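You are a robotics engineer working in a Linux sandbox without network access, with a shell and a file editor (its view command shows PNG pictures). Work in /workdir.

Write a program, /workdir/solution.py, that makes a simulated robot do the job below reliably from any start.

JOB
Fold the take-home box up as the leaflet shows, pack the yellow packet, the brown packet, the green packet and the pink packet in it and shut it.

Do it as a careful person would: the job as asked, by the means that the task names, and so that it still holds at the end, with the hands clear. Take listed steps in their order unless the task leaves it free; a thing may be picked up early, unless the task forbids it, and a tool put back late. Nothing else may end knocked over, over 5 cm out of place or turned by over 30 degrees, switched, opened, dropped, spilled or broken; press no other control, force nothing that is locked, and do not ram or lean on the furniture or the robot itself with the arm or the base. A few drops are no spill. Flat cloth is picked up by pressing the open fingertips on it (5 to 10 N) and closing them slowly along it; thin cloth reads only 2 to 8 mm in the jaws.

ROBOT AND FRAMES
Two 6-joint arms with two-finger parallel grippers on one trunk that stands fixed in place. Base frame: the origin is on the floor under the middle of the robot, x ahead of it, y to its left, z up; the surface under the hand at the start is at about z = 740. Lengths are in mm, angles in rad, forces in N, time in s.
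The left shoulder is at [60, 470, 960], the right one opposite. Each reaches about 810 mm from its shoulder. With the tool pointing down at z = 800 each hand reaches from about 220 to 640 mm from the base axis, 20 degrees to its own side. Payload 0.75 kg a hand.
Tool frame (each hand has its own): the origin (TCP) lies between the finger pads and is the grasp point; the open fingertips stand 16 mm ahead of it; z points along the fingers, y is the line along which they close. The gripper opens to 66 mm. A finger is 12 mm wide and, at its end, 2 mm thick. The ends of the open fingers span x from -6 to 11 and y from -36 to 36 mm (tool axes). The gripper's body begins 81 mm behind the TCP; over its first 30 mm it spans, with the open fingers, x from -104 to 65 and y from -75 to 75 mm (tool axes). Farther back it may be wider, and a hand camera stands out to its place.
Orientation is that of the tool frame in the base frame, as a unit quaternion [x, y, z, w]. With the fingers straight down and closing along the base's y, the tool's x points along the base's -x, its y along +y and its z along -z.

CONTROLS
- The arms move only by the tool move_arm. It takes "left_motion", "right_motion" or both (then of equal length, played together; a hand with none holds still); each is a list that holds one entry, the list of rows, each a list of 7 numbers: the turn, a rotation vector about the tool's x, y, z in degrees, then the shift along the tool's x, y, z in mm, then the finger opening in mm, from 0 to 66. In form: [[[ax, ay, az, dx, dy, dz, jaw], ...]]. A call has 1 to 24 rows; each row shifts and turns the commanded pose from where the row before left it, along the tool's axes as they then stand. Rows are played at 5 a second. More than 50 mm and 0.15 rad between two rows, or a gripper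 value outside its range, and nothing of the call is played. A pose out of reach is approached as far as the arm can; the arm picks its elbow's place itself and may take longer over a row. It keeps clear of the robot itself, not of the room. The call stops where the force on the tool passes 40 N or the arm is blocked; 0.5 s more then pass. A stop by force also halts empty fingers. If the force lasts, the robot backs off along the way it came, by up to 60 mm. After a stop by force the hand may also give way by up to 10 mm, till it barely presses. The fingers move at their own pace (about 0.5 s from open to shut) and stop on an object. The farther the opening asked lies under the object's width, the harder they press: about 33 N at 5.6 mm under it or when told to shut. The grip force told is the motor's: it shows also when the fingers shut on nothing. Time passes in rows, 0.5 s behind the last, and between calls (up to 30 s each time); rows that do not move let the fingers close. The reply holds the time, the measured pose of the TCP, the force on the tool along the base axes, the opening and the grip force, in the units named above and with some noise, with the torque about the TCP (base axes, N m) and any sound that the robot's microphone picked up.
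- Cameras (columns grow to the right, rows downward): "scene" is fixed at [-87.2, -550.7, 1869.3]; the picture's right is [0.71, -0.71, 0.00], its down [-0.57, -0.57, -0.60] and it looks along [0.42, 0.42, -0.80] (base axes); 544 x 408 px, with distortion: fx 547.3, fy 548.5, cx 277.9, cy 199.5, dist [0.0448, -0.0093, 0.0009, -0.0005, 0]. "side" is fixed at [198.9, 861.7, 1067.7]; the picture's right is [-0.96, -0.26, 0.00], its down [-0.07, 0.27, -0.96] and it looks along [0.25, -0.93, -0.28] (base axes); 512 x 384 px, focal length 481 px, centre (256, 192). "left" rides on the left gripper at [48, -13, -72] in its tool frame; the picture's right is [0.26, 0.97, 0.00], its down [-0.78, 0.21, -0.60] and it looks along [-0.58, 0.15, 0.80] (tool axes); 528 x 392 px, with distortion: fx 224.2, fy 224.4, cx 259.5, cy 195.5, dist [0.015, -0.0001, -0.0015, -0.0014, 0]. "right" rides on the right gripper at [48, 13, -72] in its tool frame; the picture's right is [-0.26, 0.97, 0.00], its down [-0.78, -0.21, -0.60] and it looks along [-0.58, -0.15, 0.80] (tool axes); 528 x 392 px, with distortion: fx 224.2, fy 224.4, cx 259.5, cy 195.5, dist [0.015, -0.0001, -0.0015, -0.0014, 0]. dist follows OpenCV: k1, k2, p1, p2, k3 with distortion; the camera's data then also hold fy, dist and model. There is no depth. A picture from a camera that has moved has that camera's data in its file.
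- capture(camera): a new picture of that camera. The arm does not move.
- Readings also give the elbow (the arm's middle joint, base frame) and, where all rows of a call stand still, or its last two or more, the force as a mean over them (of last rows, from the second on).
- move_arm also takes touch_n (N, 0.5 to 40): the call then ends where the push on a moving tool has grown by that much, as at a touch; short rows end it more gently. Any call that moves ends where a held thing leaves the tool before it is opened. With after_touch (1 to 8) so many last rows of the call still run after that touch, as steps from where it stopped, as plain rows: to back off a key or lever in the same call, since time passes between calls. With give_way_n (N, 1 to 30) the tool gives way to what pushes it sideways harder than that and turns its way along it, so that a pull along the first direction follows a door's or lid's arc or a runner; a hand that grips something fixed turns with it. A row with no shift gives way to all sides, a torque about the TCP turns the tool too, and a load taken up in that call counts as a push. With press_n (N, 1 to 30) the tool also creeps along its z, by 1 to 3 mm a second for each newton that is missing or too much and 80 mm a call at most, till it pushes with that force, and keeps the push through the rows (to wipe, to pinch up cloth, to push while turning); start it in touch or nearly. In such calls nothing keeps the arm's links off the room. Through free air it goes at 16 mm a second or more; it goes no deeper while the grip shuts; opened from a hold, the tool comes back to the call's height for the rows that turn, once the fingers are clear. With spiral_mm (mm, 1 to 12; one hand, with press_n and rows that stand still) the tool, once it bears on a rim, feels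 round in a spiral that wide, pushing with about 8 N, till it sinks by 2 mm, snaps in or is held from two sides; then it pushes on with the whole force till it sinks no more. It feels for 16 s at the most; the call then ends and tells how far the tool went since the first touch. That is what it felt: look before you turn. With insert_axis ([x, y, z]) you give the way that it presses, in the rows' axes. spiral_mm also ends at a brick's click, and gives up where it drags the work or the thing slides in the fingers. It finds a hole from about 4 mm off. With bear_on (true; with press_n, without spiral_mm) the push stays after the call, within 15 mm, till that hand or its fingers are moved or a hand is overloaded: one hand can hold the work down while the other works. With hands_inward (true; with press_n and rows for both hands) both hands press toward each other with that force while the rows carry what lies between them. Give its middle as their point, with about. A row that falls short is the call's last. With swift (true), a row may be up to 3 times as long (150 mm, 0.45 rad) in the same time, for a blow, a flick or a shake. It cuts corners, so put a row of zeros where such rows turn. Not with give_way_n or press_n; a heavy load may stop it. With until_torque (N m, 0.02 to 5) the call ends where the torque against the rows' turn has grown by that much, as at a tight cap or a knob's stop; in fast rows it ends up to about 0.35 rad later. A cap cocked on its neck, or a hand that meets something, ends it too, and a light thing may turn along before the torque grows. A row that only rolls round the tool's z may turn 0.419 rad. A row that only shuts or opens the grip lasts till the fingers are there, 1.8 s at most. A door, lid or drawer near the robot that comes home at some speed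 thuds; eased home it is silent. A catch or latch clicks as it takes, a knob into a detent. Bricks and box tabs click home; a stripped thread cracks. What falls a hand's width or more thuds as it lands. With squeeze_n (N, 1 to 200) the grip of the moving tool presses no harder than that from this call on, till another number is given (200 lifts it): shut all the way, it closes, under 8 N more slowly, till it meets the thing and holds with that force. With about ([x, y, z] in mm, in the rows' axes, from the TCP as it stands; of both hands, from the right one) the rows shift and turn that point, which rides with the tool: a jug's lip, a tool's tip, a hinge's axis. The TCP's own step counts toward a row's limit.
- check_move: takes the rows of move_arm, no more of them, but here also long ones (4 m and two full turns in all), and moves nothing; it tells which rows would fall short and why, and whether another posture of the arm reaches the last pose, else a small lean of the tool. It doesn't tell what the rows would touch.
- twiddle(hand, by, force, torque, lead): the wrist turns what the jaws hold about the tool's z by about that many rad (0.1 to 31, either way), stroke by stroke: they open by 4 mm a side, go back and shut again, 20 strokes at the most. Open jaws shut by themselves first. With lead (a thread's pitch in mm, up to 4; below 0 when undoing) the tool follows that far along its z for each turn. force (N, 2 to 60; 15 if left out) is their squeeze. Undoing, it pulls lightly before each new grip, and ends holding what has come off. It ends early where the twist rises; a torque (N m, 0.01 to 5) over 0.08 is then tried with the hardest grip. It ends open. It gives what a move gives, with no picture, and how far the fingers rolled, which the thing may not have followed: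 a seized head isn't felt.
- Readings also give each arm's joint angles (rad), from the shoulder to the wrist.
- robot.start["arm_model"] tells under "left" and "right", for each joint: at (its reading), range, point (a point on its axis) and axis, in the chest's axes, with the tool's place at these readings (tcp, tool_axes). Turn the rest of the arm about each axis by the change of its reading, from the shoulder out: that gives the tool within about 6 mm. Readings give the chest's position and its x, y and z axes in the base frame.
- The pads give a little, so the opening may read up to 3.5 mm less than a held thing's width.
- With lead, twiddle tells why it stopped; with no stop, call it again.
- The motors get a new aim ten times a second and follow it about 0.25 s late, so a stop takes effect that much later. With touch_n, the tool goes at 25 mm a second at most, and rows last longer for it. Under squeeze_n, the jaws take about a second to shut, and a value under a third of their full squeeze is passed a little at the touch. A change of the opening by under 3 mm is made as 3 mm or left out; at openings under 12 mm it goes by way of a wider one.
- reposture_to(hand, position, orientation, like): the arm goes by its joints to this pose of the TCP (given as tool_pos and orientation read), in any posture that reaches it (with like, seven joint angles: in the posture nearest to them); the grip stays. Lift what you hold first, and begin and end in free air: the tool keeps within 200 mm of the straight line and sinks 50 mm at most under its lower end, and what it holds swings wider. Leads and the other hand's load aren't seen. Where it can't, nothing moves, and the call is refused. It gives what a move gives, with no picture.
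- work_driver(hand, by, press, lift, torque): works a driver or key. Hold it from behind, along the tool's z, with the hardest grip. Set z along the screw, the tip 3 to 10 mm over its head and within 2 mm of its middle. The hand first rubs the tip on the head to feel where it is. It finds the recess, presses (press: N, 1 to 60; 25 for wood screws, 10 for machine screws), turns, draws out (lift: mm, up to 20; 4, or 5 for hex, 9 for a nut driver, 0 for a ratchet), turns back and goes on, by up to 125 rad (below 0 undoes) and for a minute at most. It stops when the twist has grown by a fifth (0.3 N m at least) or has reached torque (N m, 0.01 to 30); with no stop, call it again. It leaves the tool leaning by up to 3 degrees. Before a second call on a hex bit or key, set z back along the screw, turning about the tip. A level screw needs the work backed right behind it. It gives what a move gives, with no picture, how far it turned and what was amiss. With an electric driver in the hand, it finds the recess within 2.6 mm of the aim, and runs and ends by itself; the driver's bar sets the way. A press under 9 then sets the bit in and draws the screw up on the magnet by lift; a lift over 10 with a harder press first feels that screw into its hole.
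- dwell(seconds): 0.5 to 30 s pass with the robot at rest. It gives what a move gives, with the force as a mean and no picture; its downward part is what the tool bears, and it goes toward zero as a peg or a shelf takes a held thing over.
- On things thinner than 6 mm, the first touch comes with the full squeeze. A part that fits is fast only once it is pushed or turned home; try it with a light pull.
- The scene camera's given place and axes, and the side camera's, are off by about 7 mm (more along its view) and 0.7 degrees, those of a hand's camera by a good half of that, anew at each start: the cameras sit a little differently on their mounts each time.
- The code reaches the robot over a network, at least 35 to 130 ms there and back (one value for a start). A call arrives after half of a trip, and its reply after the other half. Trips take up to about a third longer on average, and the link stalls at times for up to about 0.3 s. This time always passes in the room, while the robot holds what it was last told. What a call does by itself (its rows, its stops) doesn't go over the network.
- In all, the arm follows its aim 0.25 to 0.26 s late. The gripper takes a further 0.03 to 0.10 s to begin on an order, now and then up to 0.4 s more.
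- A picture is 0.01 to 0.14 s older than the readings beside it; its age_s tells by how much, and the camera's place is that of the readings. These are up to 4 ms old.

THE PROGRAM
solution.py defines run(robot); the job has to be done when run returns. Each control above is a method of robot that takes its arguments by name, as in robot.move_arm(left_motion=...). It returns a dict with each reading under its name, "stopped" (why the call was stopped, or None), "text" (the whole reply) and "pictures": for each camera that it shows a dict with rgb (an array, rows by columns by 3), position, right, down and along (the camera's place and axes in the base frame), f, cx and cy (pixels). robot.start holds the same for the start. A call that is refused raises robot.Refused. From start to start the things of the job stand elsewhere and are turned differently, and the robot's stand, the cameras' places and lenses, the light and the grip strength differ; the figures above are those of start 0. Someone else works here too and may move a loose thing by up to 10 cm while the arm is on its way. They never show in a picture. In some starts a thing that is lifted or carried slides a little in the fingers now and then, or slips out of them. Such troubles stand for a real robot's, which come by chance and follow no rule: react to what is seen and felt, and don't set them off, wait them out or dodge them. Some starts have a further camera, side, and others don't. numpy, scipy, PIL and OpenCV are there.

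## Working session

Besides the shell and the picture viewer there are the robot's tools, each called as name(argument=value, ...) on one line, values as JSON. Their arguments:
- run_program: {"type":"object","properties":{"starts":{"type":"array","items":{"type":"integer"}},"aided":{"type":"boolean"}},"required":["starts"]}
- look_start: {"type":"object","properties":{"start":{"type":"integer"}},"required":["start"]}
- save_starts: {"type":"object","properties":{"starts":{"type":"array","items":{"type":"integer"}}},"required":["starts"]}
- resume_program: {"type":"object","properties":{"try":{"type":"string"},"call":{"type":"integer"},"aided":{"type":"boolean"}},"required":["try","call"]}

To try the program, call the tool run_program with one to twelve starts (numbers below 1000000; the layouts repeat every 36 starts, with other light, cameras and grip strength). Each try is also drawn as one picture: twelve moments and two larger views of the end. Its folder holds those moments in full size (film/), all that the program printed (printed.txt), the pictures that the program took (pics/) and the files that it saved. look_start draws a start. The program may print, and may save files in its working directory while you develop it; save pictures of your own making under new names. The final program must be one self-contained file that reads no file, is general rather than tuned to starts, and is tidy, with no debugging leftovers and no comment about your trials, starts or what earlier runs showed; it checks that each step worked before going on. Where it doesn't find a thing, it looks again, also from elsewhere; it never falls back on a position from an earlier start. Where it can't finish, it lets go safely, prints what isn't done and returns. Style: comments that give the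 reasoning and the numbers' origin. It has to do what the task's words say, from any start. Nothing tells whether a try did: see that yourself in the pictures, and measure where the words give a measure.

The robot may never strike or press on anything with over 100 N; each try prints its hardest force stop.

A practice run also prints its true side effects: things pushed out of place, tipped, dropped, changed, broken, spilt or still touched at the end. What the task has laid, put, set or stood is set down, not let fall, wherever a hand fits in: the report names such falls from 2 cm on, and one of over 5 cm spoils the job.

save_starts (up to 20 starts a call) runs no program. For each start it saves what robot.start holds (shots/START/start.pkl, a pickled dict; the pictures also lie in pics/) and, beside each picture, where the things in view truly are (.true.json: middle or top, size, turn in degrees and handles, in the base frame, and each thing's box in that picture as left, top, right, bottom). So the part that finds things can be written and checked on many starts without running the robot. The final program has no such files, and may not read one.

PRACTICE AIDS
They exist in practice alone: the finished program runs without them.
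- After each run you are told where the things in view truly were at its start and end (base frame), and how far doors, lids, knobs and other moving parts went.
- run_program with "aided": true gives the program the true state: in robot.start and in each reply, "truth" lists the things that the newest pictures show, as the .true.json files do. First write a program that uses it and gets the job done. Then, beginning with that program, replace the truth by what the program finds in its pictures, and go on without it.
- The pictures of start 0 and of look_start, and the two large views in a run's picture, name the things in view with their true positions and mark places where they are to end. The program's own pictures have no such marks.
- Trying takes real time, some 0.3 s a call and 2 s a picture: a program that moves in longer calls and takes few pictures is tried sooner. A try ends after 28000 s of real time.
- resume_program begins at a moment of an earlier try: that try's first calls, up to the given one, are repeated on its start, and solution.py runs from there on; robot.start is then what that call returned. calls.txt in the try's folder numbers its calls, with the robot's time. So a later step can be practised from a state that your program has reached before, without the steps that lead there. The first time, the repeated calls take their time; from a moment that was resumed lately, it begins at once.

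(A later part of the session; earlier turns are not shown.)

View /workdir/v/m.png

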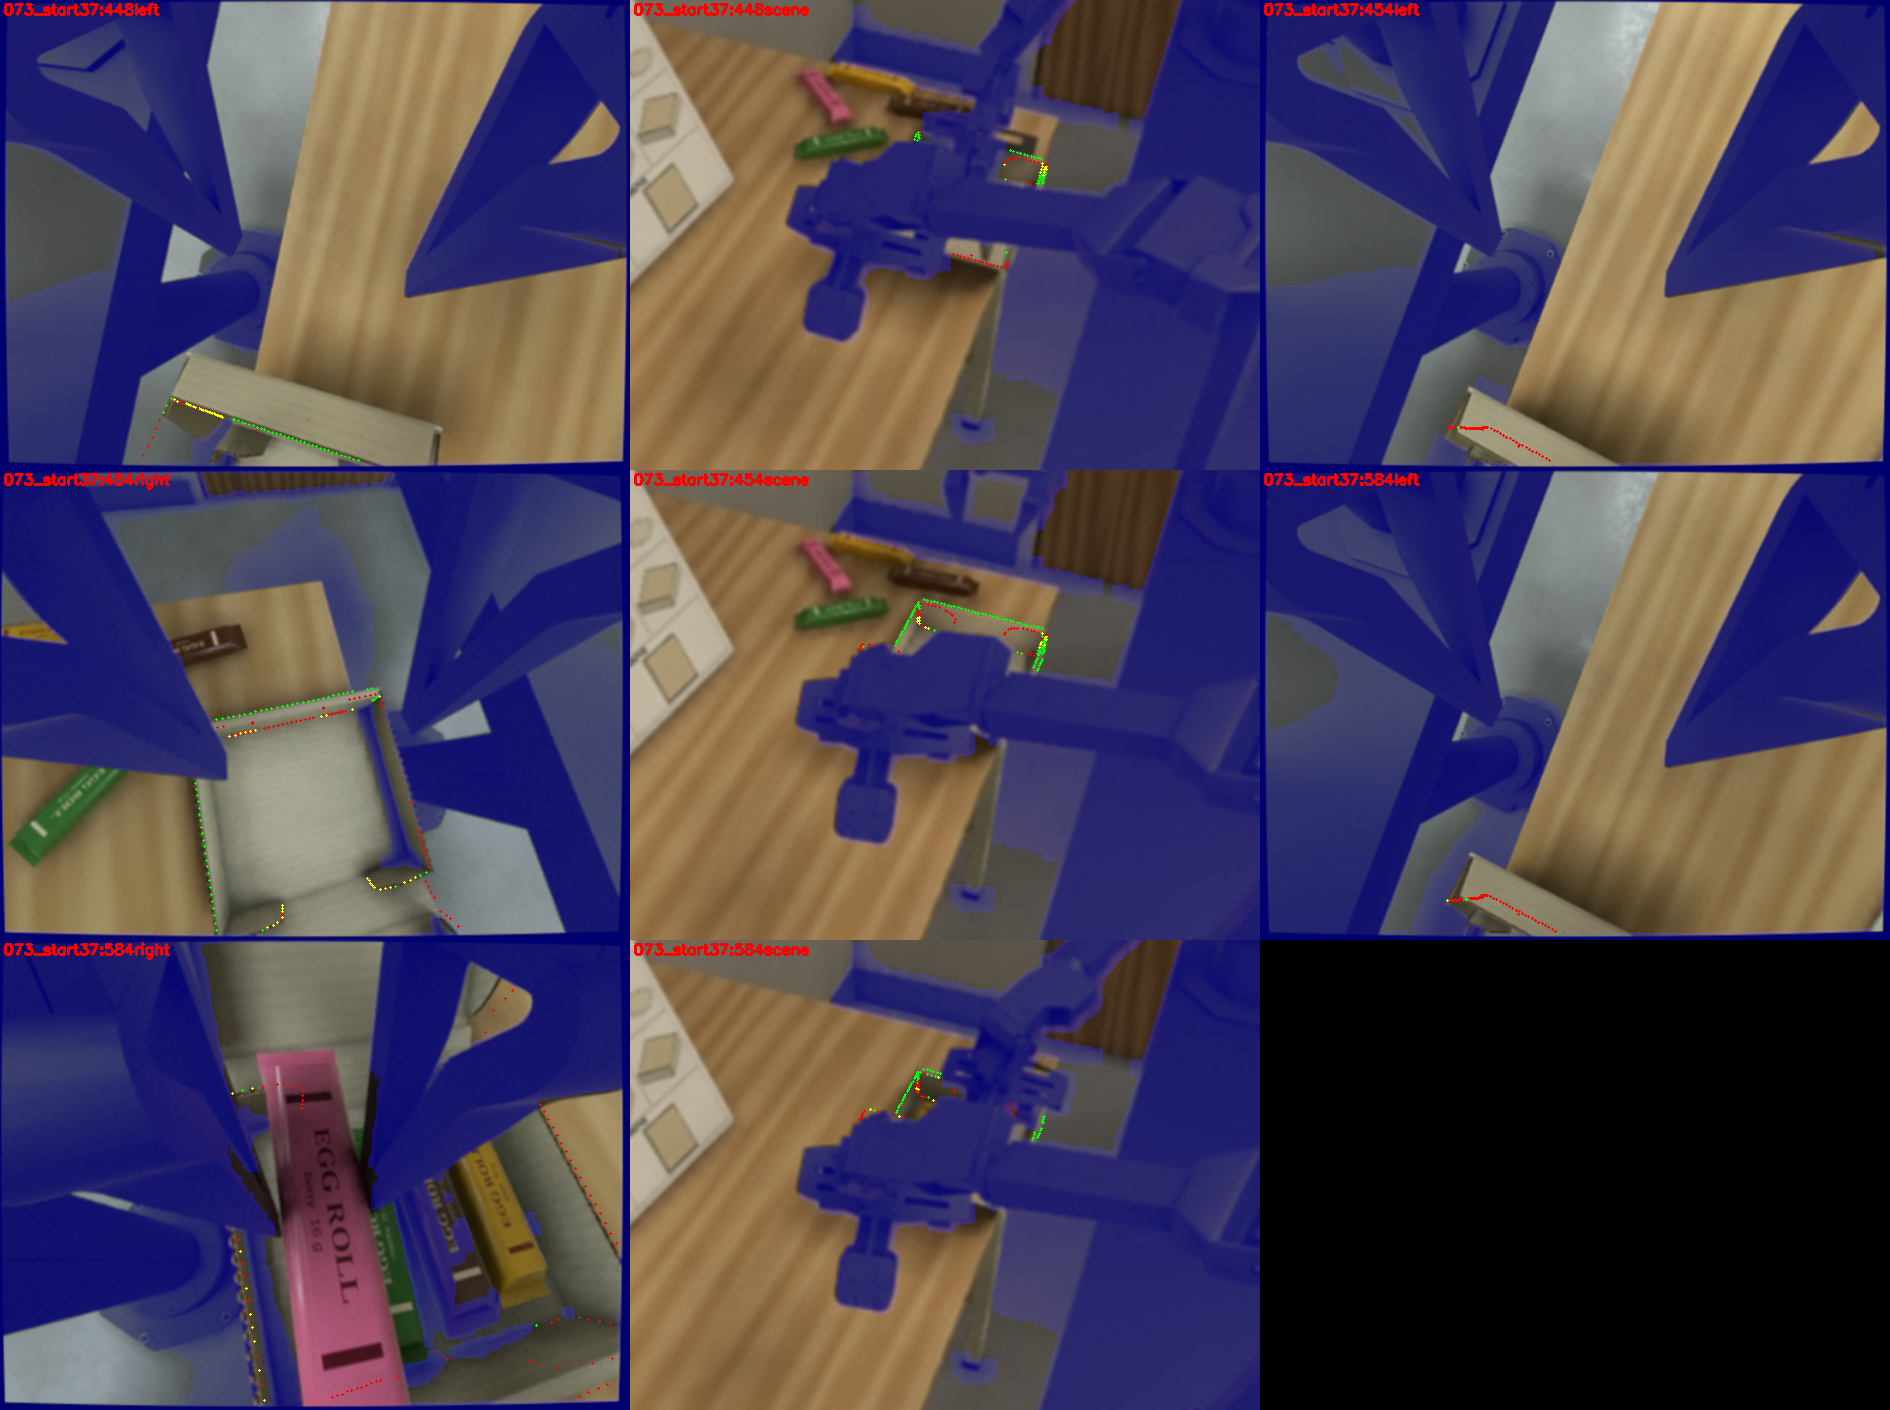

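```bash
cd /workdir && cat src/6_things.py | sed -n 1,135p; for r in runs/069_start* runs/07[03]_start*; do python3 lg.py $(basename $r) | grep SURVEY | sed -E 's/.*\] (\[[^]]*\]) table (\[[^]]*\]).*/\1 \2/' | tr '\n' ' '; echo -n "$(basename $r | cut -c10-); "; done
```

```text
# -------------------------------------------------------------- packets, table and the leaflet

COLOURS = ['yellow', 'brown', 'green', 'pink']      # in the order that the job names them
# A packet is 136 x 30 x 24 mm: a rounded body whose ends are crimped flat.
PACKET = np.array([(a * x, b * y, c * z) for x, y, z in ((50, 15, 6), (50, 9, 12), (68, 15, 1))
                   for a in (-1, 1) for b in (-1, 1) for c in (-1, 1)], float)
PACKET_MIDDLE = 12.0
LEAFLET_HALF, LEAFLET_SLANT = 210.0, vec(np.sin(0.63), 0, np.cos(0.63))     # A3, leaning back


def kinds(view):
    """What each pixel shows, by its tone. Wood and card lie on the line green = 0.14 warm."""
    warm, green, light = view.tone.transpose(2, 0, 1)
    red = 0.14 * warm - green
    plain = abs(red) < 0.06
    return {'yellow': (warm > 0.75) & (red < -0.04),
            'brown': (red > 0.06) & (red < 0.23) & (light < -0.4) & (warm > 0.12),
            'green': (red < -0.15) & (warm < 0.6),
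            'pink': red > 0.25,
            'wood': plain & (warm > 0.18) & (warm < 0.65) & (light > -0.8),
            'paper': plain & (warm < 0.13) & (light > -0.7)}


def packet_votes(view, colour):
    """1 where the packet shows, -1 where it surely isn't, 0 where something may be hiding it."""
    kind = kinds(view)
    others = np.any([kind[c] for c in COLOURS if c != colour], axis=0)
    glare = view.tone[..., LIGHT] > 0.15
    # The flat top may mirror a lamp, so what the packet's colour encloses speaks for it too.
    patches = cv2.morphologyEx(kind[colour].astype(np.uint8), cv2.MORPH_OPEN, np.ones((3, 3)))
    enclosed = np.zeros_like(patches)
    for contour in cv2.findContours(patches, cv2.RETR_EXTERNAL, cv2.CHAIN_APPROX_SIMPLE)[0]:
        cv2.fillConvexPoly(enclosed, cv2.convexHull(contour), 1)
    rest = np.select([others, enclosed > 0, glare], [-0.3, 0.4, -0.3], -1) * view.clear
    return np.where(kind[colour], 1, rest).astype(np.float32)


class Outline:
    """Sums votes over the outline of a convex thing in a view, to a fraction of a pixel."""

    def __init__(self, view, votes):
        self.view, self.sums = view, np.cumsum(votes, axis=1)

    def __call__(self, points):
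        """The sum of the votes and the outline's area."""
        if ((points - self.view.position) @ self.view.axes[:, 2]).min() < 5:
            return 0.0, 1.0
        a = cv2.convexHull(self.view.pixels(points).astype(np.float32))[:, 0]
        b = np.roll(a, -1, axis=0)
        low, high = a[:, 1].min(), a[:, 1].max()
        rows = (low + (np.arange(64) + 0.5) / 64 * (high - low))[:, None]
        crosses = (a[:, 1] < rows) != (b[:, 1] < rows)
        columns = a[:, 0] + (rows - a[:, 1]) * (b - a)[:, 0] / np.where(crosses, (b - a)[:, 1], 1)
        ends = np.array([np.where(crosses, columns, 1e9).min(1), np.where(crosses, columns, -1e9).max(1)])
        at = np.dstack([np.clip(ends - 0.5, 0, self.sums.shape[1] - 1), [rows[:, 0]] * 2])
        left, right = sample(self.sums, at)
        return (right - left).mean() * (high - low), (ends[1] - ends[0]).mean() * (high - low)


def climb(score, start, steps):
    """The nearby parameters with the best score. A slight pull keeps in place what isn't seen."""
    simplex = np.vstack([np.zeros(len(start)), np.eye(len(start))])
    return start + steps * minimize(lambda x: 0.001 * x @ x - score(start + x * steps), simplex[0],
                                    method='Nelder-Mead',
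                                    options={'initial_simplex': simplex, 'xatol': 0.03, 'fatol': 1e-3}).x


def fit_outline(shape, start, steps, outlines):
    """The parameters with which shape() covers most votes, and the share covered in each view."""
    areas = np.array([outline(shape(start))[1] for outline in outlines])
    weights = np.sqrt(areas) / np.sqrt(areas).sum()     # a view counts by how finely it shows it

    def shares(x):
        return np.array([outline(shape(x))[0] for outline in outlines]) / areas

    best = climb(lambda x: weights @ shares(x), start, steps)
    return best, shares(best)


def packet_points(pose, floor=0.0):
    return Place(*pose).world(PACKET + UP * (PACKET_MIDDLE + floor))


def apart(pose, other):
    """About how far a packet's end lies from where it would in the other pose."""
    return norm((pose - other)[:2]) + abs(wrap(pose[2] - other[2], 180))


def table_grid(xs, ys, height=0.0):
    return np.stack(np.meshgrid(xs, ys, [TABLE + height], indexing='ij'), axis=-1)[:, :, 0]


def find_packet(colour, views, near=None, tray=None):
    """The packet's place on the table, or in a tray, and how much of it the best view shows."""
    votes, floor = [packet_votes(view, colour) for view in views], CARD if tray else 0.0
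    # Seen from above at half its height, a packet is a bar of 136 x 30 mm: try that at all turns.
    x, y, reach = (470, -60, 420) if near is None else (*near[:2], 200)
    steps = np.arange(-reach, reach + 1, 5.0)
    grid = table_grid(x + steps, y + steps, PACKET_MIDDLE + floor)
    seen = np.array([sample(v, view.pixels(grid)) for view, v in zip(views, votes)])
    plan = (np.maximum(seen, 0).max(0) + 0.3 * np.minimum(seen, 0).min(0)).astype(np.float32)
    if tray:        # its walls take on colour from the packets: next to pink they look brown
        plan[(abs(tray.local(grid)[..., :2]) > 84).any(-1)] = -0.3
    cells = table_grid(*[np.arange(-70, 71, 5.0)] * 2)
    best = -np.inf, None
    for yaw in range(0, 180, 10):
        bar = (abs(Place(0, 0, yaw).local(cells)[..., :2]) < [66, 14]).all(-1).astype(np.float32)
        scores = cv2.filter2D(plan, -1, bar / bar.sum(), borderType=cv2.BORDER_CONSTANT)
        if scores.max() > best[0]:
            best = scores.max(), vec(*grid.reshape(-1, 3)[scores.argmax(), :2], yaw)
    outlines = [Outline(view, v) for view, v in zip(views, votes)]
    pose, shares = fit_outline(lambda p: packet_points(p, floor), best[1], vec(5, 5, 5), outlines)
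    return pose, shares.max()


def find_table(views, box):
    """The x of the table's near edge and the y of its right end: as far as wood is seen."""
    xs, ys = np.arange(520, 150, -2.0), np.arange(450, -520, -4.0)
    grid = table_grid(xs, ys)
    wood, covered = np.zeros((2, len(xs), len(ys)), bool)
    for view in views:
        kind, pixels = kinds(view), view.pixels(grid)
        # A camera beyond an edge would take the table's side for more of its top.
        fair = ((grid[..., :2] < view.position[:2]) | (grid[..., :2] > [330, -220])).all(-1)
        wood |= fair & (sample(kind['wood'].astype(np.float32), pixels) > 0.5)
        covered |= sample(np.any([kind[c] for c in COLOURS], axis=0).astype(np.float32), pixels) > 0.2
    covered |= (abs(box.local(grid)[..., :2] - [0, 75]) < [140, 258]).all(-1)
    votes = np.where(wood, 1, np.where(covered, 0.05, -0.3))
    near = xs[np.cumsum(votes[:, ys > -220].sum(1)).argmax()] - 1
    return near, ys[np.cumsum(votes[xs > near + 15].sum(0)).argmax()]


def leaflet_points(pose, ups, count=2):
[6.4 4.7 0.4] [209 -322] 14; [7.2 -0.1 -0.1] [261 -278] 15; [-1.5 0.2 -0.3] [251 -274] 17; [7.4 3.0 0.6] [211 -322] 21; [-0.1 5.0 0.3] [253 -374] 22; [2.2 -1.2 -0.2] [255 -278] 23; [7.0 -5.4 -1.0] [305 -330] 24; [1.9 3.4 0.7] [255 -274] 25; [-0.7 -0.2 0.1] [203 -326] 26; [-1.2 2.8 0.4] [251 -274] 27; [-0.7 1.3 0.2] [251 -374] 28; [0.3 -2.1 -0.8] [251 -382] 29; [-2.8 5.4 0.7] [251 -270] 30; [5.0 -4.7 -0.4] [257 -278] 31; [0.7 6.8 0.9] [207 -218] 32; [2.8 3.7 0.6] [207 -322] 33; [-0.3 0.1 0.2] [203 -326] 26; [0.5 -1.9 -0.9] [251 -382] 29; [1.1 6.9 0.9] [207 -218] 32; [-3.4 -2.1 0.4] [251 -382] 34; [1.0 4.4 0.0] [205 -374] 35; [3.5 4.1 0.4] [305 -326] 37; [-2.0 -3.6 -0.6] [249 -278] 43; [-1.2 -2.1 0.0] [203 -430] 56; 
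```

```bash
cd /workdir && wc -l src/*.py && cat b.sh && cat src/9c_lid.py
```

```text
    96 src/1_base.py
   143 src/2_box.py
   182 src/3_arm.py
   303 src/4_see.py
   121 src/5_cal.py
   156 src/6_things.py
   167 src/7_rig.py
   178 src/8_plan.py
   310 src/9a_table.py
   334 src/9b_fold.py
   328 src/9c_lid.py
  2318 total
#!/bin/bash
# dev build: sh b.sh "OVERRIDE=True,STOP='pack'"     clean build: sh b.sh clean
cd /workdir
if [ "$1" = clean ]; then cat src/*.py > solution.py; else { cat src/*.py; echo; echo "CFGTEXT = '''CFG.update(dict($1))''' "; cat dev/hook.py; } > solution.py; fi
python3 -m py_compile solution.py && echo built


# ----------------------------------------------------------------------- the lid and the packing

BACK = PANELS['back wall'].crease
WALL, LID = PANELS['back wall'].length, PANELS['lid'].length
RIM = WALL + CARD                     # the height of the shut box
PACKING_U = (57, 19, -19, -57)        # four 30 mm packets side by side, with room for the fingertips


def lid_front(swing):
    """With back wall and lid swung by this much in all (the wall goes first): the middle of the
    lid's front crease, the way along the lid to it, and the way that it moves."""
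    along, ahead = arc(V, UP, swing)
    return BACK + arc(V, UP, min(swing, 90))[0] * WALL + along * LID, along, ahead


def behind_lid(swing, lap=35):
    """The left hand's shut fingers behind the lid, reaching `lap` mm past its front crease."""
    (front, _, ahead), axes = lid_front(swing), leaning(42, 90)
    along, normal = arc(V, UP, max(62, swing))
    tip = front - ahead * MID - along * lap - normal * TIP_HALF * abs(axes[:, 0] @ normal)
    return Aim(tip, axes, 0, ahead * (1.4 if swing < 90 else 2))


def astride(gape, flap, lean, force=0.0):
    """The right hand over the lid's front crease, one finger on the lid and one on the flap."""
    front, _, down = lid_front(180 - gape)
    along, inward = arc(V, UP, 180 - gape + flap)
    low, closing = front + along * 22 - inward * MID, arc(V, UP, lean)[0]
    jaw = (front - down * MID - low) @ down / (closing @ down)
    return Aim(low + closing * jaw / 2, across(lean), jaw, inward * force + down * 1.5)


class Packer(Folder):
    def __init__(self, robot):
        super().__init__(robot)
        self.counted = False        # whether the tray has been looked into since a packet was moved
        self.shut = False           # None after an attempt, until it has been looked at

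    def swing(self):
        return self.box['back wall'] + self.box['lid']

    def raise_lid(self):
        """Lift lid and back wall by the flap until a finger fits behind, then push them upright."""
        left, right = self.left, self.right
        self.rise(left, 110)
        if self.hold(right, 0, 0, leaning(35, -90), 14):
            self.watch(left, 30, 240, 240)
        swing, flap = self.swing(), self.box['flap']
        self.expect('back wall', 19 if swing < 12 else 40, 0, 70)
        self.expect('lid', 1 if swing < 12 else 5, -8, 30)
        self.expect('flap', flap, 30, 100)
        if swing < 12:
            def at(angle):
                along, ahead = arc(V, UP, angle)
                lean = min(angle + flap - 88, 8)    # more would be out of the wrist's reach
                return Aim(BACK + along * (WALL + LID) + arc(V, UP, 90 + lean)[0] * 20, across(lean),
                           push=ahead * 1.3 * (angle > swing))

            start = at(swing)
            self.fly({left: start._replace(tip=start.tip - start.axes[:, 2] * 60, jaw=44)})
            self.go(left, start, step=20, learn=True)
            self.grip(left, 0)
            self.go(left, *[at(angle) for angle in np.linspace(swing, 62, 12)[1:]])
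            self.wait(1.5)
            self.go(left, *[at(angle) for angle in (51, 40, 30)], still=0)
            self.grip(left, 40)
            self.go(left, at(30).tip - at(30).axes[:, 2] * 45, still=0)
        else:
            self.get_behind_lid(swing)
            self.go(left, *[behind_lid(angle) for angle in np.arange(swing + 2, 111, 6)], behind_lid(110))
            self.wait(2)
            self.go(left, *[behind_lid(angle)._replace(push=NONE) for angle in (95, 80, 70, 60, 50, 42)], still=0)
            self.go(left, behind_lid(42).tip + V * 60, behind_lid(42).tip + V * 75 + UP * 110, still=0)
        self.watch(left, 35, 220, 340)

    def get_behind_lid(self, swing):
        aim = behind_lid(swing)._replace(push=NONE)
        self.fly({self.left: aim._replace(tip=vec(0, aim.tip[1] + 75, max(aim.tip[2] + 70, self.tip(self.left)[2] - 40)))})
        self.go(self.left, aim.tip + V * 55 + UP * 5, aim.tip + V * 10 - UP * 6, step=30, learn=True)

    def slot(self, colour):
        return vec(*self.box.world(vec(PACKING_U[COLOURS.index(colour)], 5, 0))[:2], self.box.pose[2] + 90)

    def pack(self, colour):
        """Lay a packet in its slot."""
        self.counted = False
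        self.stand_by(self.left)
        if colour not in self.packets:
            self.seek_packet(colour)
        slot = self.slot(colour)

        def choose(pose):
            obstacles = self.obstacles(colour)
            for grasp, take in ways_to_take(self.right, pose, obstacles, plain=True):
                put = way_to_put(self.right, grasp, take, slot, obstacles, CARD)
                if put:
                    return grasp, take, put
            return None

        put = self.pick(colour, choose)
        if not put:         # too far off or too awkward to go straight in
            self.park([colour], [rectangle(self.box, -125, 125, -115, 300)], lambda pose: True)
            return
        inside = Aim(self.box.local(put.tip), self.box.axes.T @ put.axes)
        for _ in range(3):  # the box may be moved while the packet is on its way
            self.bring(put)
            self.look()
            put, before = self.to_room(inside, put), put
            if norm(put.tip - before.tip) + 60 * norm(put.axes - before.axes) < 10:
                break
        self.set_down(put)

    def inside(self, pose):
        return (abs(self.box.local(packet_points(pose))[:, :2]) < [97, 100]).all()

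    def in_tray(self, expected=()):
        """The poses of the packets in the tray, seen from high enough for all of it to show
        between the fingers; and from other places too, while one that is expected is missing."""
        seen = {}
        self.stand_by(self.left)
        for lean, v, distance in ((25, 15, 300), (8, 0, 340), (40, 25, 300)):
            self.watch(self.right, lean, v, distance)
            views = [view for view in self.views if view.camera == 'right']
            for colour in COLOURS:
                pose, share = find_packet(colour, views, self.box.pose, self.box)
                if share > 0.4 and self.inside(pose):
                    seen.setdefault(colour, pose)
            if all(colour in seen for colour in expected):
                break
        return seen

    def count_packed(self):
        """A packet that has fallen across the slots of later ones has to be laid anew."""
        seen = self.in_tray([c for c in COLOURS if c not in self.packets or self.inside(self.packets[c])])
        wanted = [self.slot(colour) for colour in COLOURS if colour not in seen]
        self.packed = [colour for colour, pose in seen.items()
                       if not wanted or Plan([packet_points(pose)]).room(wanted, 45).min() > -12]
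        self.packets = {colour: pose for colour, pose in {**self.packets, **seen}.items()
                        if colour not in self.packed}
        self.counted = True

    def shut_lid(self):
        """The left hand swings the lid over; the right one tucks the flap in behind the front
        wall and presses the lid home. One hand always keeps the light box from sliding away."""
        left, right = self.left, self.right
        swing, flap = self.swing(), self.box['flap']
        grip = vec(91.5, -40, 35)
        self.rise(right, 95)
        self.fly({right: Aim(grip + UP * 60, leaning(42, -90), 24)})
        self.go(right, grip, step=20, learn=True)
        self.grip(right, 0)
        if right.width < 0.5:
            raise Trouble("the far side isn't between the fingers")
        self.go(right, Aim(grip, push=-UP * 10))
        right.holding, held_at = True, right.pose()[0]
        self.shut = None
        self.expect('back wall', 88, 30, 100)
        self.expect('lid', 92, 0, 105)
        self.get_behind_lid(swing)
        # Towards the end the fingers slide back on the lid, to leave its front to the other hand.
        self.go(left, *[behind_lid(angle, np.interp(angle, [120, 125, 144], [35, 48, 78]))
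                        for angle in np.r_[np.arange(swing + 8, 121, 10), 125, 131, 138, 144] if angle > swing])
        right.holding = False
        self.box.pose[:2] += (right.pose()[0] - held_at)[:2]      # the hands now hide the box
        self.go(right, Aim(grip, jaw=14))
        self.go(right, grip + vec(0, -20, 22), grip + vec(0, -105, 55), still=0)
        self.go(left, behind_lid(150, 84), behind_lid(155, 88))
        start = astride(24, flap, 12)
        self.fly({right: start._replace(tip=start.tip - start.axes[:, 2] * 50 - V * 20, push=NONE)})
        self.go(right, start.tip - start.axes[:, 2] * 15, learn=True)
        self.go(right, start, astride(20, flap, 15), step=8)
        # The left fingertips go down behind the back wall as a stop.
        self.go(left, self.box.local(left.aim.tip) + vec(0, 20, 25), Aim(vec(0, 110, 80), leaning(14, 90), 40), still=0)
        self.go(left, vec(0, 99, 12), step=20, learn=True)
        self.go(left, vec(0, 95, 1), Aim(vec(0, 95, 0), push=-UP * 20), step=5)
        left.holding = True
        self.play({right: self.path(right, *[astride(20 - 3 * t, flap + (100 - flap) * t, 15 + 18 * t, 7.5 * t)
                                            for t in np.arange(1, 7) / 6]),
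                   left: self.braced(left, -V * 6, 6)}, still=2)
        for gape in (15, 13, 11, 9):
            self.go(right, astride(gape, 100, 35, 7.5))
        # The flap would spring out again if the lid rose at all. So the hand rolls off the flap
        # about the finger that is on the lid, and that finger presses the lid home.
        end = astride(9, 100, 35)
        v, z = (end.tip + finger(end.axes, V, end.jaw))[1:]

        def on_lid(height, lean, force):
            return Aim(vec(0, v, height) - finger(across(lean), V, end.jaw), across(lean), end.jaw, -UP * force)

        self.play({right: self.path(right, *[on_lid(z - (35 - lean) / 6, lean, 2) for lean in (30, 25, 19, 13, 7, 1)]),
                   left: self.braced(left, NONE, 3)}, still=0)
        self.go(right, on_lid(RIM, -10, 2), on_lid(RIM - 5, -10, 7), step=6)     # till the flap is on the base
        self.wait(3)        # for the creases to set
        self.rise(right, 100)

    def inspect_lid(self):
        """A shut lid's edges lie on the tray's, which show in any case. So it is the packets
        that tell whether it is open."""
        self.expect('back wall', 88, 80, 95)
        self.expect('lid', 92, 65, 100)
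        if len(self.in_tray()) > 1:
            self.expect('back wall', 53, 30, 75)
            self.expect('lid', 50, 0, 70)
            self.expect('flap', 50, 15, 80)
            self.stand_by(self.right)
            self.watch(self.left, 35, 220, 340, 'lid')
        self.shut = self.swing() > 175


# ------------------------------------------------------------------------------------- the job

class Job(Packer):
    def __init__(self, robot):
        super().__init__(robot)
        self.tries = Counter()
        self.finely_calibrated = False

    def lies_at(self, goal, edge, slack=1):
        """Whether the box is near enough to a place, with a flap that reaches to `edge` fit to prise."""
        catch = edge and -14 < self.table[0] - (self.box.pose[0] - edge) < 5
        return (abs(self.box.pose - goal) < vec(9, 14, 5) * slack).all() and not catch

    def next_step(self):
        """The first thing that the latest look shows to be undone: its name and how to do it."""
        box = self.box
        if self.table is None:
            return 'find the things', self.survey
        if not box.locked:
            first = box['near side'] < 45
            goal = self.fitting(SIDE_PLACE, 135) if first else TRAY_PLACE
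            fetched = [halfway(box.pose, goal)] * bool(box.pose[1] > FETCH_BEYOND)
            shapes = work_space(box.pose, *fetched, goal, TRAY_PLACE)

            # Once the folding has begun, only a real upset is set right.
            def in_the_way(pose):
                return Plan(shapes).room(pose)[0] < -15 * self.finely_calibrated

            movers = sorted((c for c in self.packets if in_the_way(self.packets[c])), key=lambda c: self.packets[c][1])
            if movers:
                return f'move the {movers[0]} packet aside', lambda: self.park(movers, shapes, in_the_way)
            begun = box['near side' if first else 'far side'] > 10
            if not self.lies_at(goal, 135 * (first and not begun), 1 + begun):
                return f'slide the {"blank" if first else "box"} into reach', lambda: self.drag(goal)
            if not self.finely_calibrated:
                return 'calibrate the arms', self.get_set
            if box['front wall'] < 5:
                for name in ('near side', 'far side'):
                    if not FLAPS[name].low <= box[name] <= FLAPS[name].high and box[name.replace('side', 'back ear')] < 60:
                        return f'fold the {name} up', lambda: self.raise_flap(name)
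                for name in ('far back ear', 'near back ear', 'far front ear', 'near front ear'):
                    if box[name] < 76:
                        return f'fold the {name} in', lambda: self.fold_ear(name)
            return 'fold the front wall', self.fold_front
        if self.swing() < 5:
            for name in ('far wing', 'near wing', 'flap'):
                if not FLAPS[name].low <= box[name] <= FLAPS[name].high:
                    goal = self.fitting(LID_PLACE, 121)
                    if not self.lies_at(goal, 121 * (box['near wing'] < 10)):
                        return 'slide the tray into reach', lambda: self.shift(goal)
                    return f'fold the {name} up', lambda: self.raise_flap(name)
        if self.swing() < 32:
            return 'raise the lid', self.raise_lid
        if self.shut is False and not self.lies_at(LID_PLACE, 0, 3):
            return 'slide the tray back into reach', lambda: self.shift(LID_PLACE)
        if not self.counted:
            return 'look into the tray', self.count_packed
        for colour in COLOURS:
            if colour not in self.packed:
                return f'pack the {colour} packet', lambda: self.pack(colour)
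        if self.shut is None:
            return 'see whether the lid is shut', self.inspect_lid
        if not self.shut:
            return 'shut the lid', self.shut_lid
        return None

    def get_set(self):
        self.fine_calibration()
        self.finely_calibrated = True

    def withdraw(self):
        """Let go of everything, putting a packet back first, and take the hands out of the way."""
        for _ in range(3):
            try:
                if self.has_packet():
                    self.bring(self.taken)
                    self.set_down(self.taken)
                self.carrying = None
                # A hand that pins the box goes last, so that the other one doesn't drag it along.
                worker, holder = sorted((self.left, self.right), key=lambda arm: arm.holding)
                if holder.holding:
                    self.play({holder: [holder.aim._replace(push=-UP * 10)]})
                for arm in (worker, holder):
                    arm.holding = False
                    slack = arm.aim._replace(push=NONE, jaw=max(arm.jaw, arm.width + 10 * (arm.width > 1)))
                    self.play({arm: [slack]}, still=2, squeeze_n=200)
                    if arm.aim.tip[2] < TABLE + 200:
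                        self.play({arm: arm.line(slack, slack._replace(tip=slack.tip - slack.axes[:, 2] * 50), 25)})
                        self.rise(arm, 110)
                self.stand_by(self.left, self.right)
                return
            except Trouble as trouble:
                print('While withdrawing:', trouble)

    def work(self):
        while step := self.next_step():
            name, action = step
            self.tries[name] += 1
            if self.tries[name] > 8 + 12 * (action == self.count_packed):
                raise GiveUp(f'could not {name}')
            try:
                action()
            except Trouble as trouble:
                print(f'Trouble when trying to {name}: {trouble}')
                self.withdraw()
                if self.table:
                    self.look()


def run(robot):
    job = Job(robot)
    try:
        job.work()
        print('The box is folded, packed and shut.')
    except (GiveUp, Trouble, robot.Refused) as reason:
        print(f'Not done: {reason}.')
    job.withdraw()
```

```bash
cd /workdir && cat src/7_rig.py
```

```text
# ------------------------------------------------------------------------ moving and looking

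ROOM = Place(0, 0, 0)
CAMERA = vec(44.5, 0, -88)          # a hand's camera, from the middle of the fingertips
FREE_SIGHT = unit([-0.28, 0, 1])    # the middle of the part of its picture that the fingers leave


def viewing(axes, x, y, distance):
    """The aim from which a hand's camera sees a point of the table clear of its open fingers."""
    return Aim(vec(x, y, 0) - axes @ (FREE_SIGHT * distance + CAMERA), axes, OPEN)


class Rig:
    """Both arms and the cameras. Aims are in the box's frame unless another one is given."""

    def __init__(self, robot):
        self.robot = robot
        self.left, self.right = Arm('left', robot.start), Arm('right', robot.start)
        self.cameras = Cameras({'left': self.left, 'right': self.right})
        self.box = None
        self.views = []
        self.clicks = 0
        self.holds = {}
        self.doubts = {}

    def note(self, reply):
        self.left.read(reply)
        self.right.read(reply)
        self.clicks += sum(line.count('click') for line in reply['text'].splitlines() if 'heard' in line)

    def send(self, rows, **options):
        reply = self.robot.move_arm(**options, **{f'{arm.name}_motion': [np.array(own, float).tolist()]
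                                                  for arm, own in rows.items()})
        self.note(reply)
        if reply['stopped']:
            self.left.halt()
            self.right.halt()
            raise Trouble(reply['stopped'])

    def play(self, paths, still=1, learn=False, **options):
        """Lead each arm along its path of aims (in the room), both in step."""
        groups = {arm: arm.rows(path) for arm, path in paths.items()}
        rows = {arm: [] for arm in paths}
        for k in range(max(map(len, groups.values())) + still):
            due = {arm: group[k] if k < len(group) else [] for arm, group in groups.items()}
            for arm, new in due.items():
                rows[arm] += new
                pause = [0] * 6 + rows[arm][-1][6:]
                rows[arm] += [pause] * (max(1, *map(len, due.values())) - len(new))
        for first in range(0, len(rows[arm]), 24):
            self.send({arm: own[first:first + 24] for arm, own in rows.items()}, **options)
        if learn:
            for arm in paths:
                arm.learn()

    def grip(self, arm, jaw, still=2, **options):
        """Open or shut the jaws, and leave the arm's command as it is."""
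        arm.jaw = min(jaw, OPEN)
        arm.aim = arm.aim._replace(jaw=arm.jaw)
        self.send({arm: [[0] * 6 + [arm.jaw]] * (1 + still)}, **options)

    def to_room(self, aim, last, frame=None):
        """An aim in the room's terms; what it leaves open stays as in the last one."""
        frame = frame or self.box
        return Aim(frame.world(aim.tip), last.axes if aim.axes is None else frame.axes @ aim.axes,
                   last.jaw if aim.jaw is None else aim.jaw, frame.axes @ aim.push)

    def path(self, arm, *aims, step=40.0, frame=None):
        path = [arm.aim]
        for aim in aims:
            aim = aim if isinstance(aim, Aim) else Aim(aim)
            path += arm.line(path[-1], self.to_room(aim, path[-1], frame), step)
        return path[1:]

    def go(self, arm, *aims, step=40.0, frame=None, **options):
        """Move in straight lines through aims or mere points, by at most `step` mm a row."""
        self.play({arm: self.path(arm, *aims, step=step, frame=frame)}, **options)

    def fly(self, aims, frame=None):
        """Bring hands to their aims through free air, turning them as suits the joints."""
        self.play({arm: arm.swing(self.to_room(aim, arm.aim, frame)) for arm, aim in aims.items()},
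                  learn=True)

    def slide(self, arm, *aims, step=40.0, **options):
        """As go, with the fingers sliding on what they hold. The robot takes that for a slip and
        stops both arms, so both are told their aims again."""
        paths = {arm: self.path(arm, *aims, step=step)}
        for _ in range(3):
            try:
                return self.play(paths, **options)
            except Trouble as trouble:
                if 'left the tool' not in str(trouble):
                    raise
                paths = {each: paths.get(each, [each.aim])[-1:] for each in (self.left, self.right)}

    def wait(self, seconds):
        self.note(self.robot.dwell(seconds=seconds))

    def tip(self, arm):
        return self.box.local(arm.pose()[0])

    def raised(self, arm, height):
        """The path straight up to a height above the table, without any push."""
        here = arm.aim._replace(push=NONE)
        top = here._replace(tip=vec(*here.tip[:2], max(here.tip[2], TABLE + height)))
        return [here] + arm.line(here, top, 30)

    def rise(self, arm, height):
        arm.holding = False
        self.holds.pop(arm.name, None)
        if arm.aim.tip[2] < TABLE + height - 1:
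            self.play({arm: self.raised(arm, height)}, still=0)

    def hold(self, arm, u, v, axes, force, jaw=0.0):
        """Pin the card to the table with the fingertips' lower corner. True if the hold is new."""
        spot = vec(u, v, CARD) - finger(axes, V, 0, corner=True)
        if arm.holding and self.holds.get(arm.name) == (u, v) and norm(self.tip(arm) - spot) < 12:
            self.press(arm, force)
            return False
        self.rise(arm, 25 if norm(self.tip(arm) - spot) < 60 else 90)
        self.fly({arm: Aim(spot + UP * np.clip(self.tip(arm)[2], 25, 90), axes, jaw)})
        self.go(arm, spot + UP * 12, step=25, learn=True)
        self.go(arm, spot, Aim(spot, push=-UP * force), step=6)
        arm.holding = True
        self.holds[arm.name] = u, v
        return True

    def press(self, arm, force):
        if abs(arm.aim.push[2] + force) > 1:
            self.play({arm: [arm.aim._replace(push=-UP * force)]})

    def braced(self, arm, sideways, steps=1):
        """A path on which a hand that holds the box leans against the other hand's push."""
        end = vec(*(self.box.axes @ sideways)[:2], arm.aim.push[2])
        return [arm.aim._replace(push=arm.aim.push + (end - arm.aim.push) * (k + 1) / steps)
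                for k in range(steps)]

    def capture(self, *cameras):
        pictures = [self.robot.capture(camera=camera)['pictures'][camera] for camera in cameras]
        return [self.cameras.view(*each) for each in zip(cameras, pictures)]

    def expect(self, name, angle, low, high):
        """Note that a crease is being moved: where it should end, and where it may."""
        self.box[name] = angle
        self.doubts[name] = low, high

    def look(self):
        """Update the box from new pictures."""
        self.views = self.capture(*(arm.name for arm in (self.left, self.right) if not arm.holding), 'scene')
        fits = []
        # If the box isn't near its last place, it has been moved: search for it in each view.
        for searched in [None] + self.views:
            box, views = copy.deepcopy(self.box), [copy.copy(view) for view in self.views]
            if searched:
                search_place(box, searched, 117, 24)
            fits.append((*track(box, views, self.doubts), box))
            if fits[-1][0] > 0.55:
                break
        self.quality, doubts, box = max(fits, key=lambda fit: fit[0])
        if self.quality < 0.35:
            raise Trouble("the box doesn't show clearly")
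        moved = norm((box.pose - self.box.pose) * [1, 1, 2])
        self.box, self.doubts = box, doubts
        if moved > 20 and (self.left.holding or self.right.holding):
            raise Trouble('the box is not where it was to be held')
```

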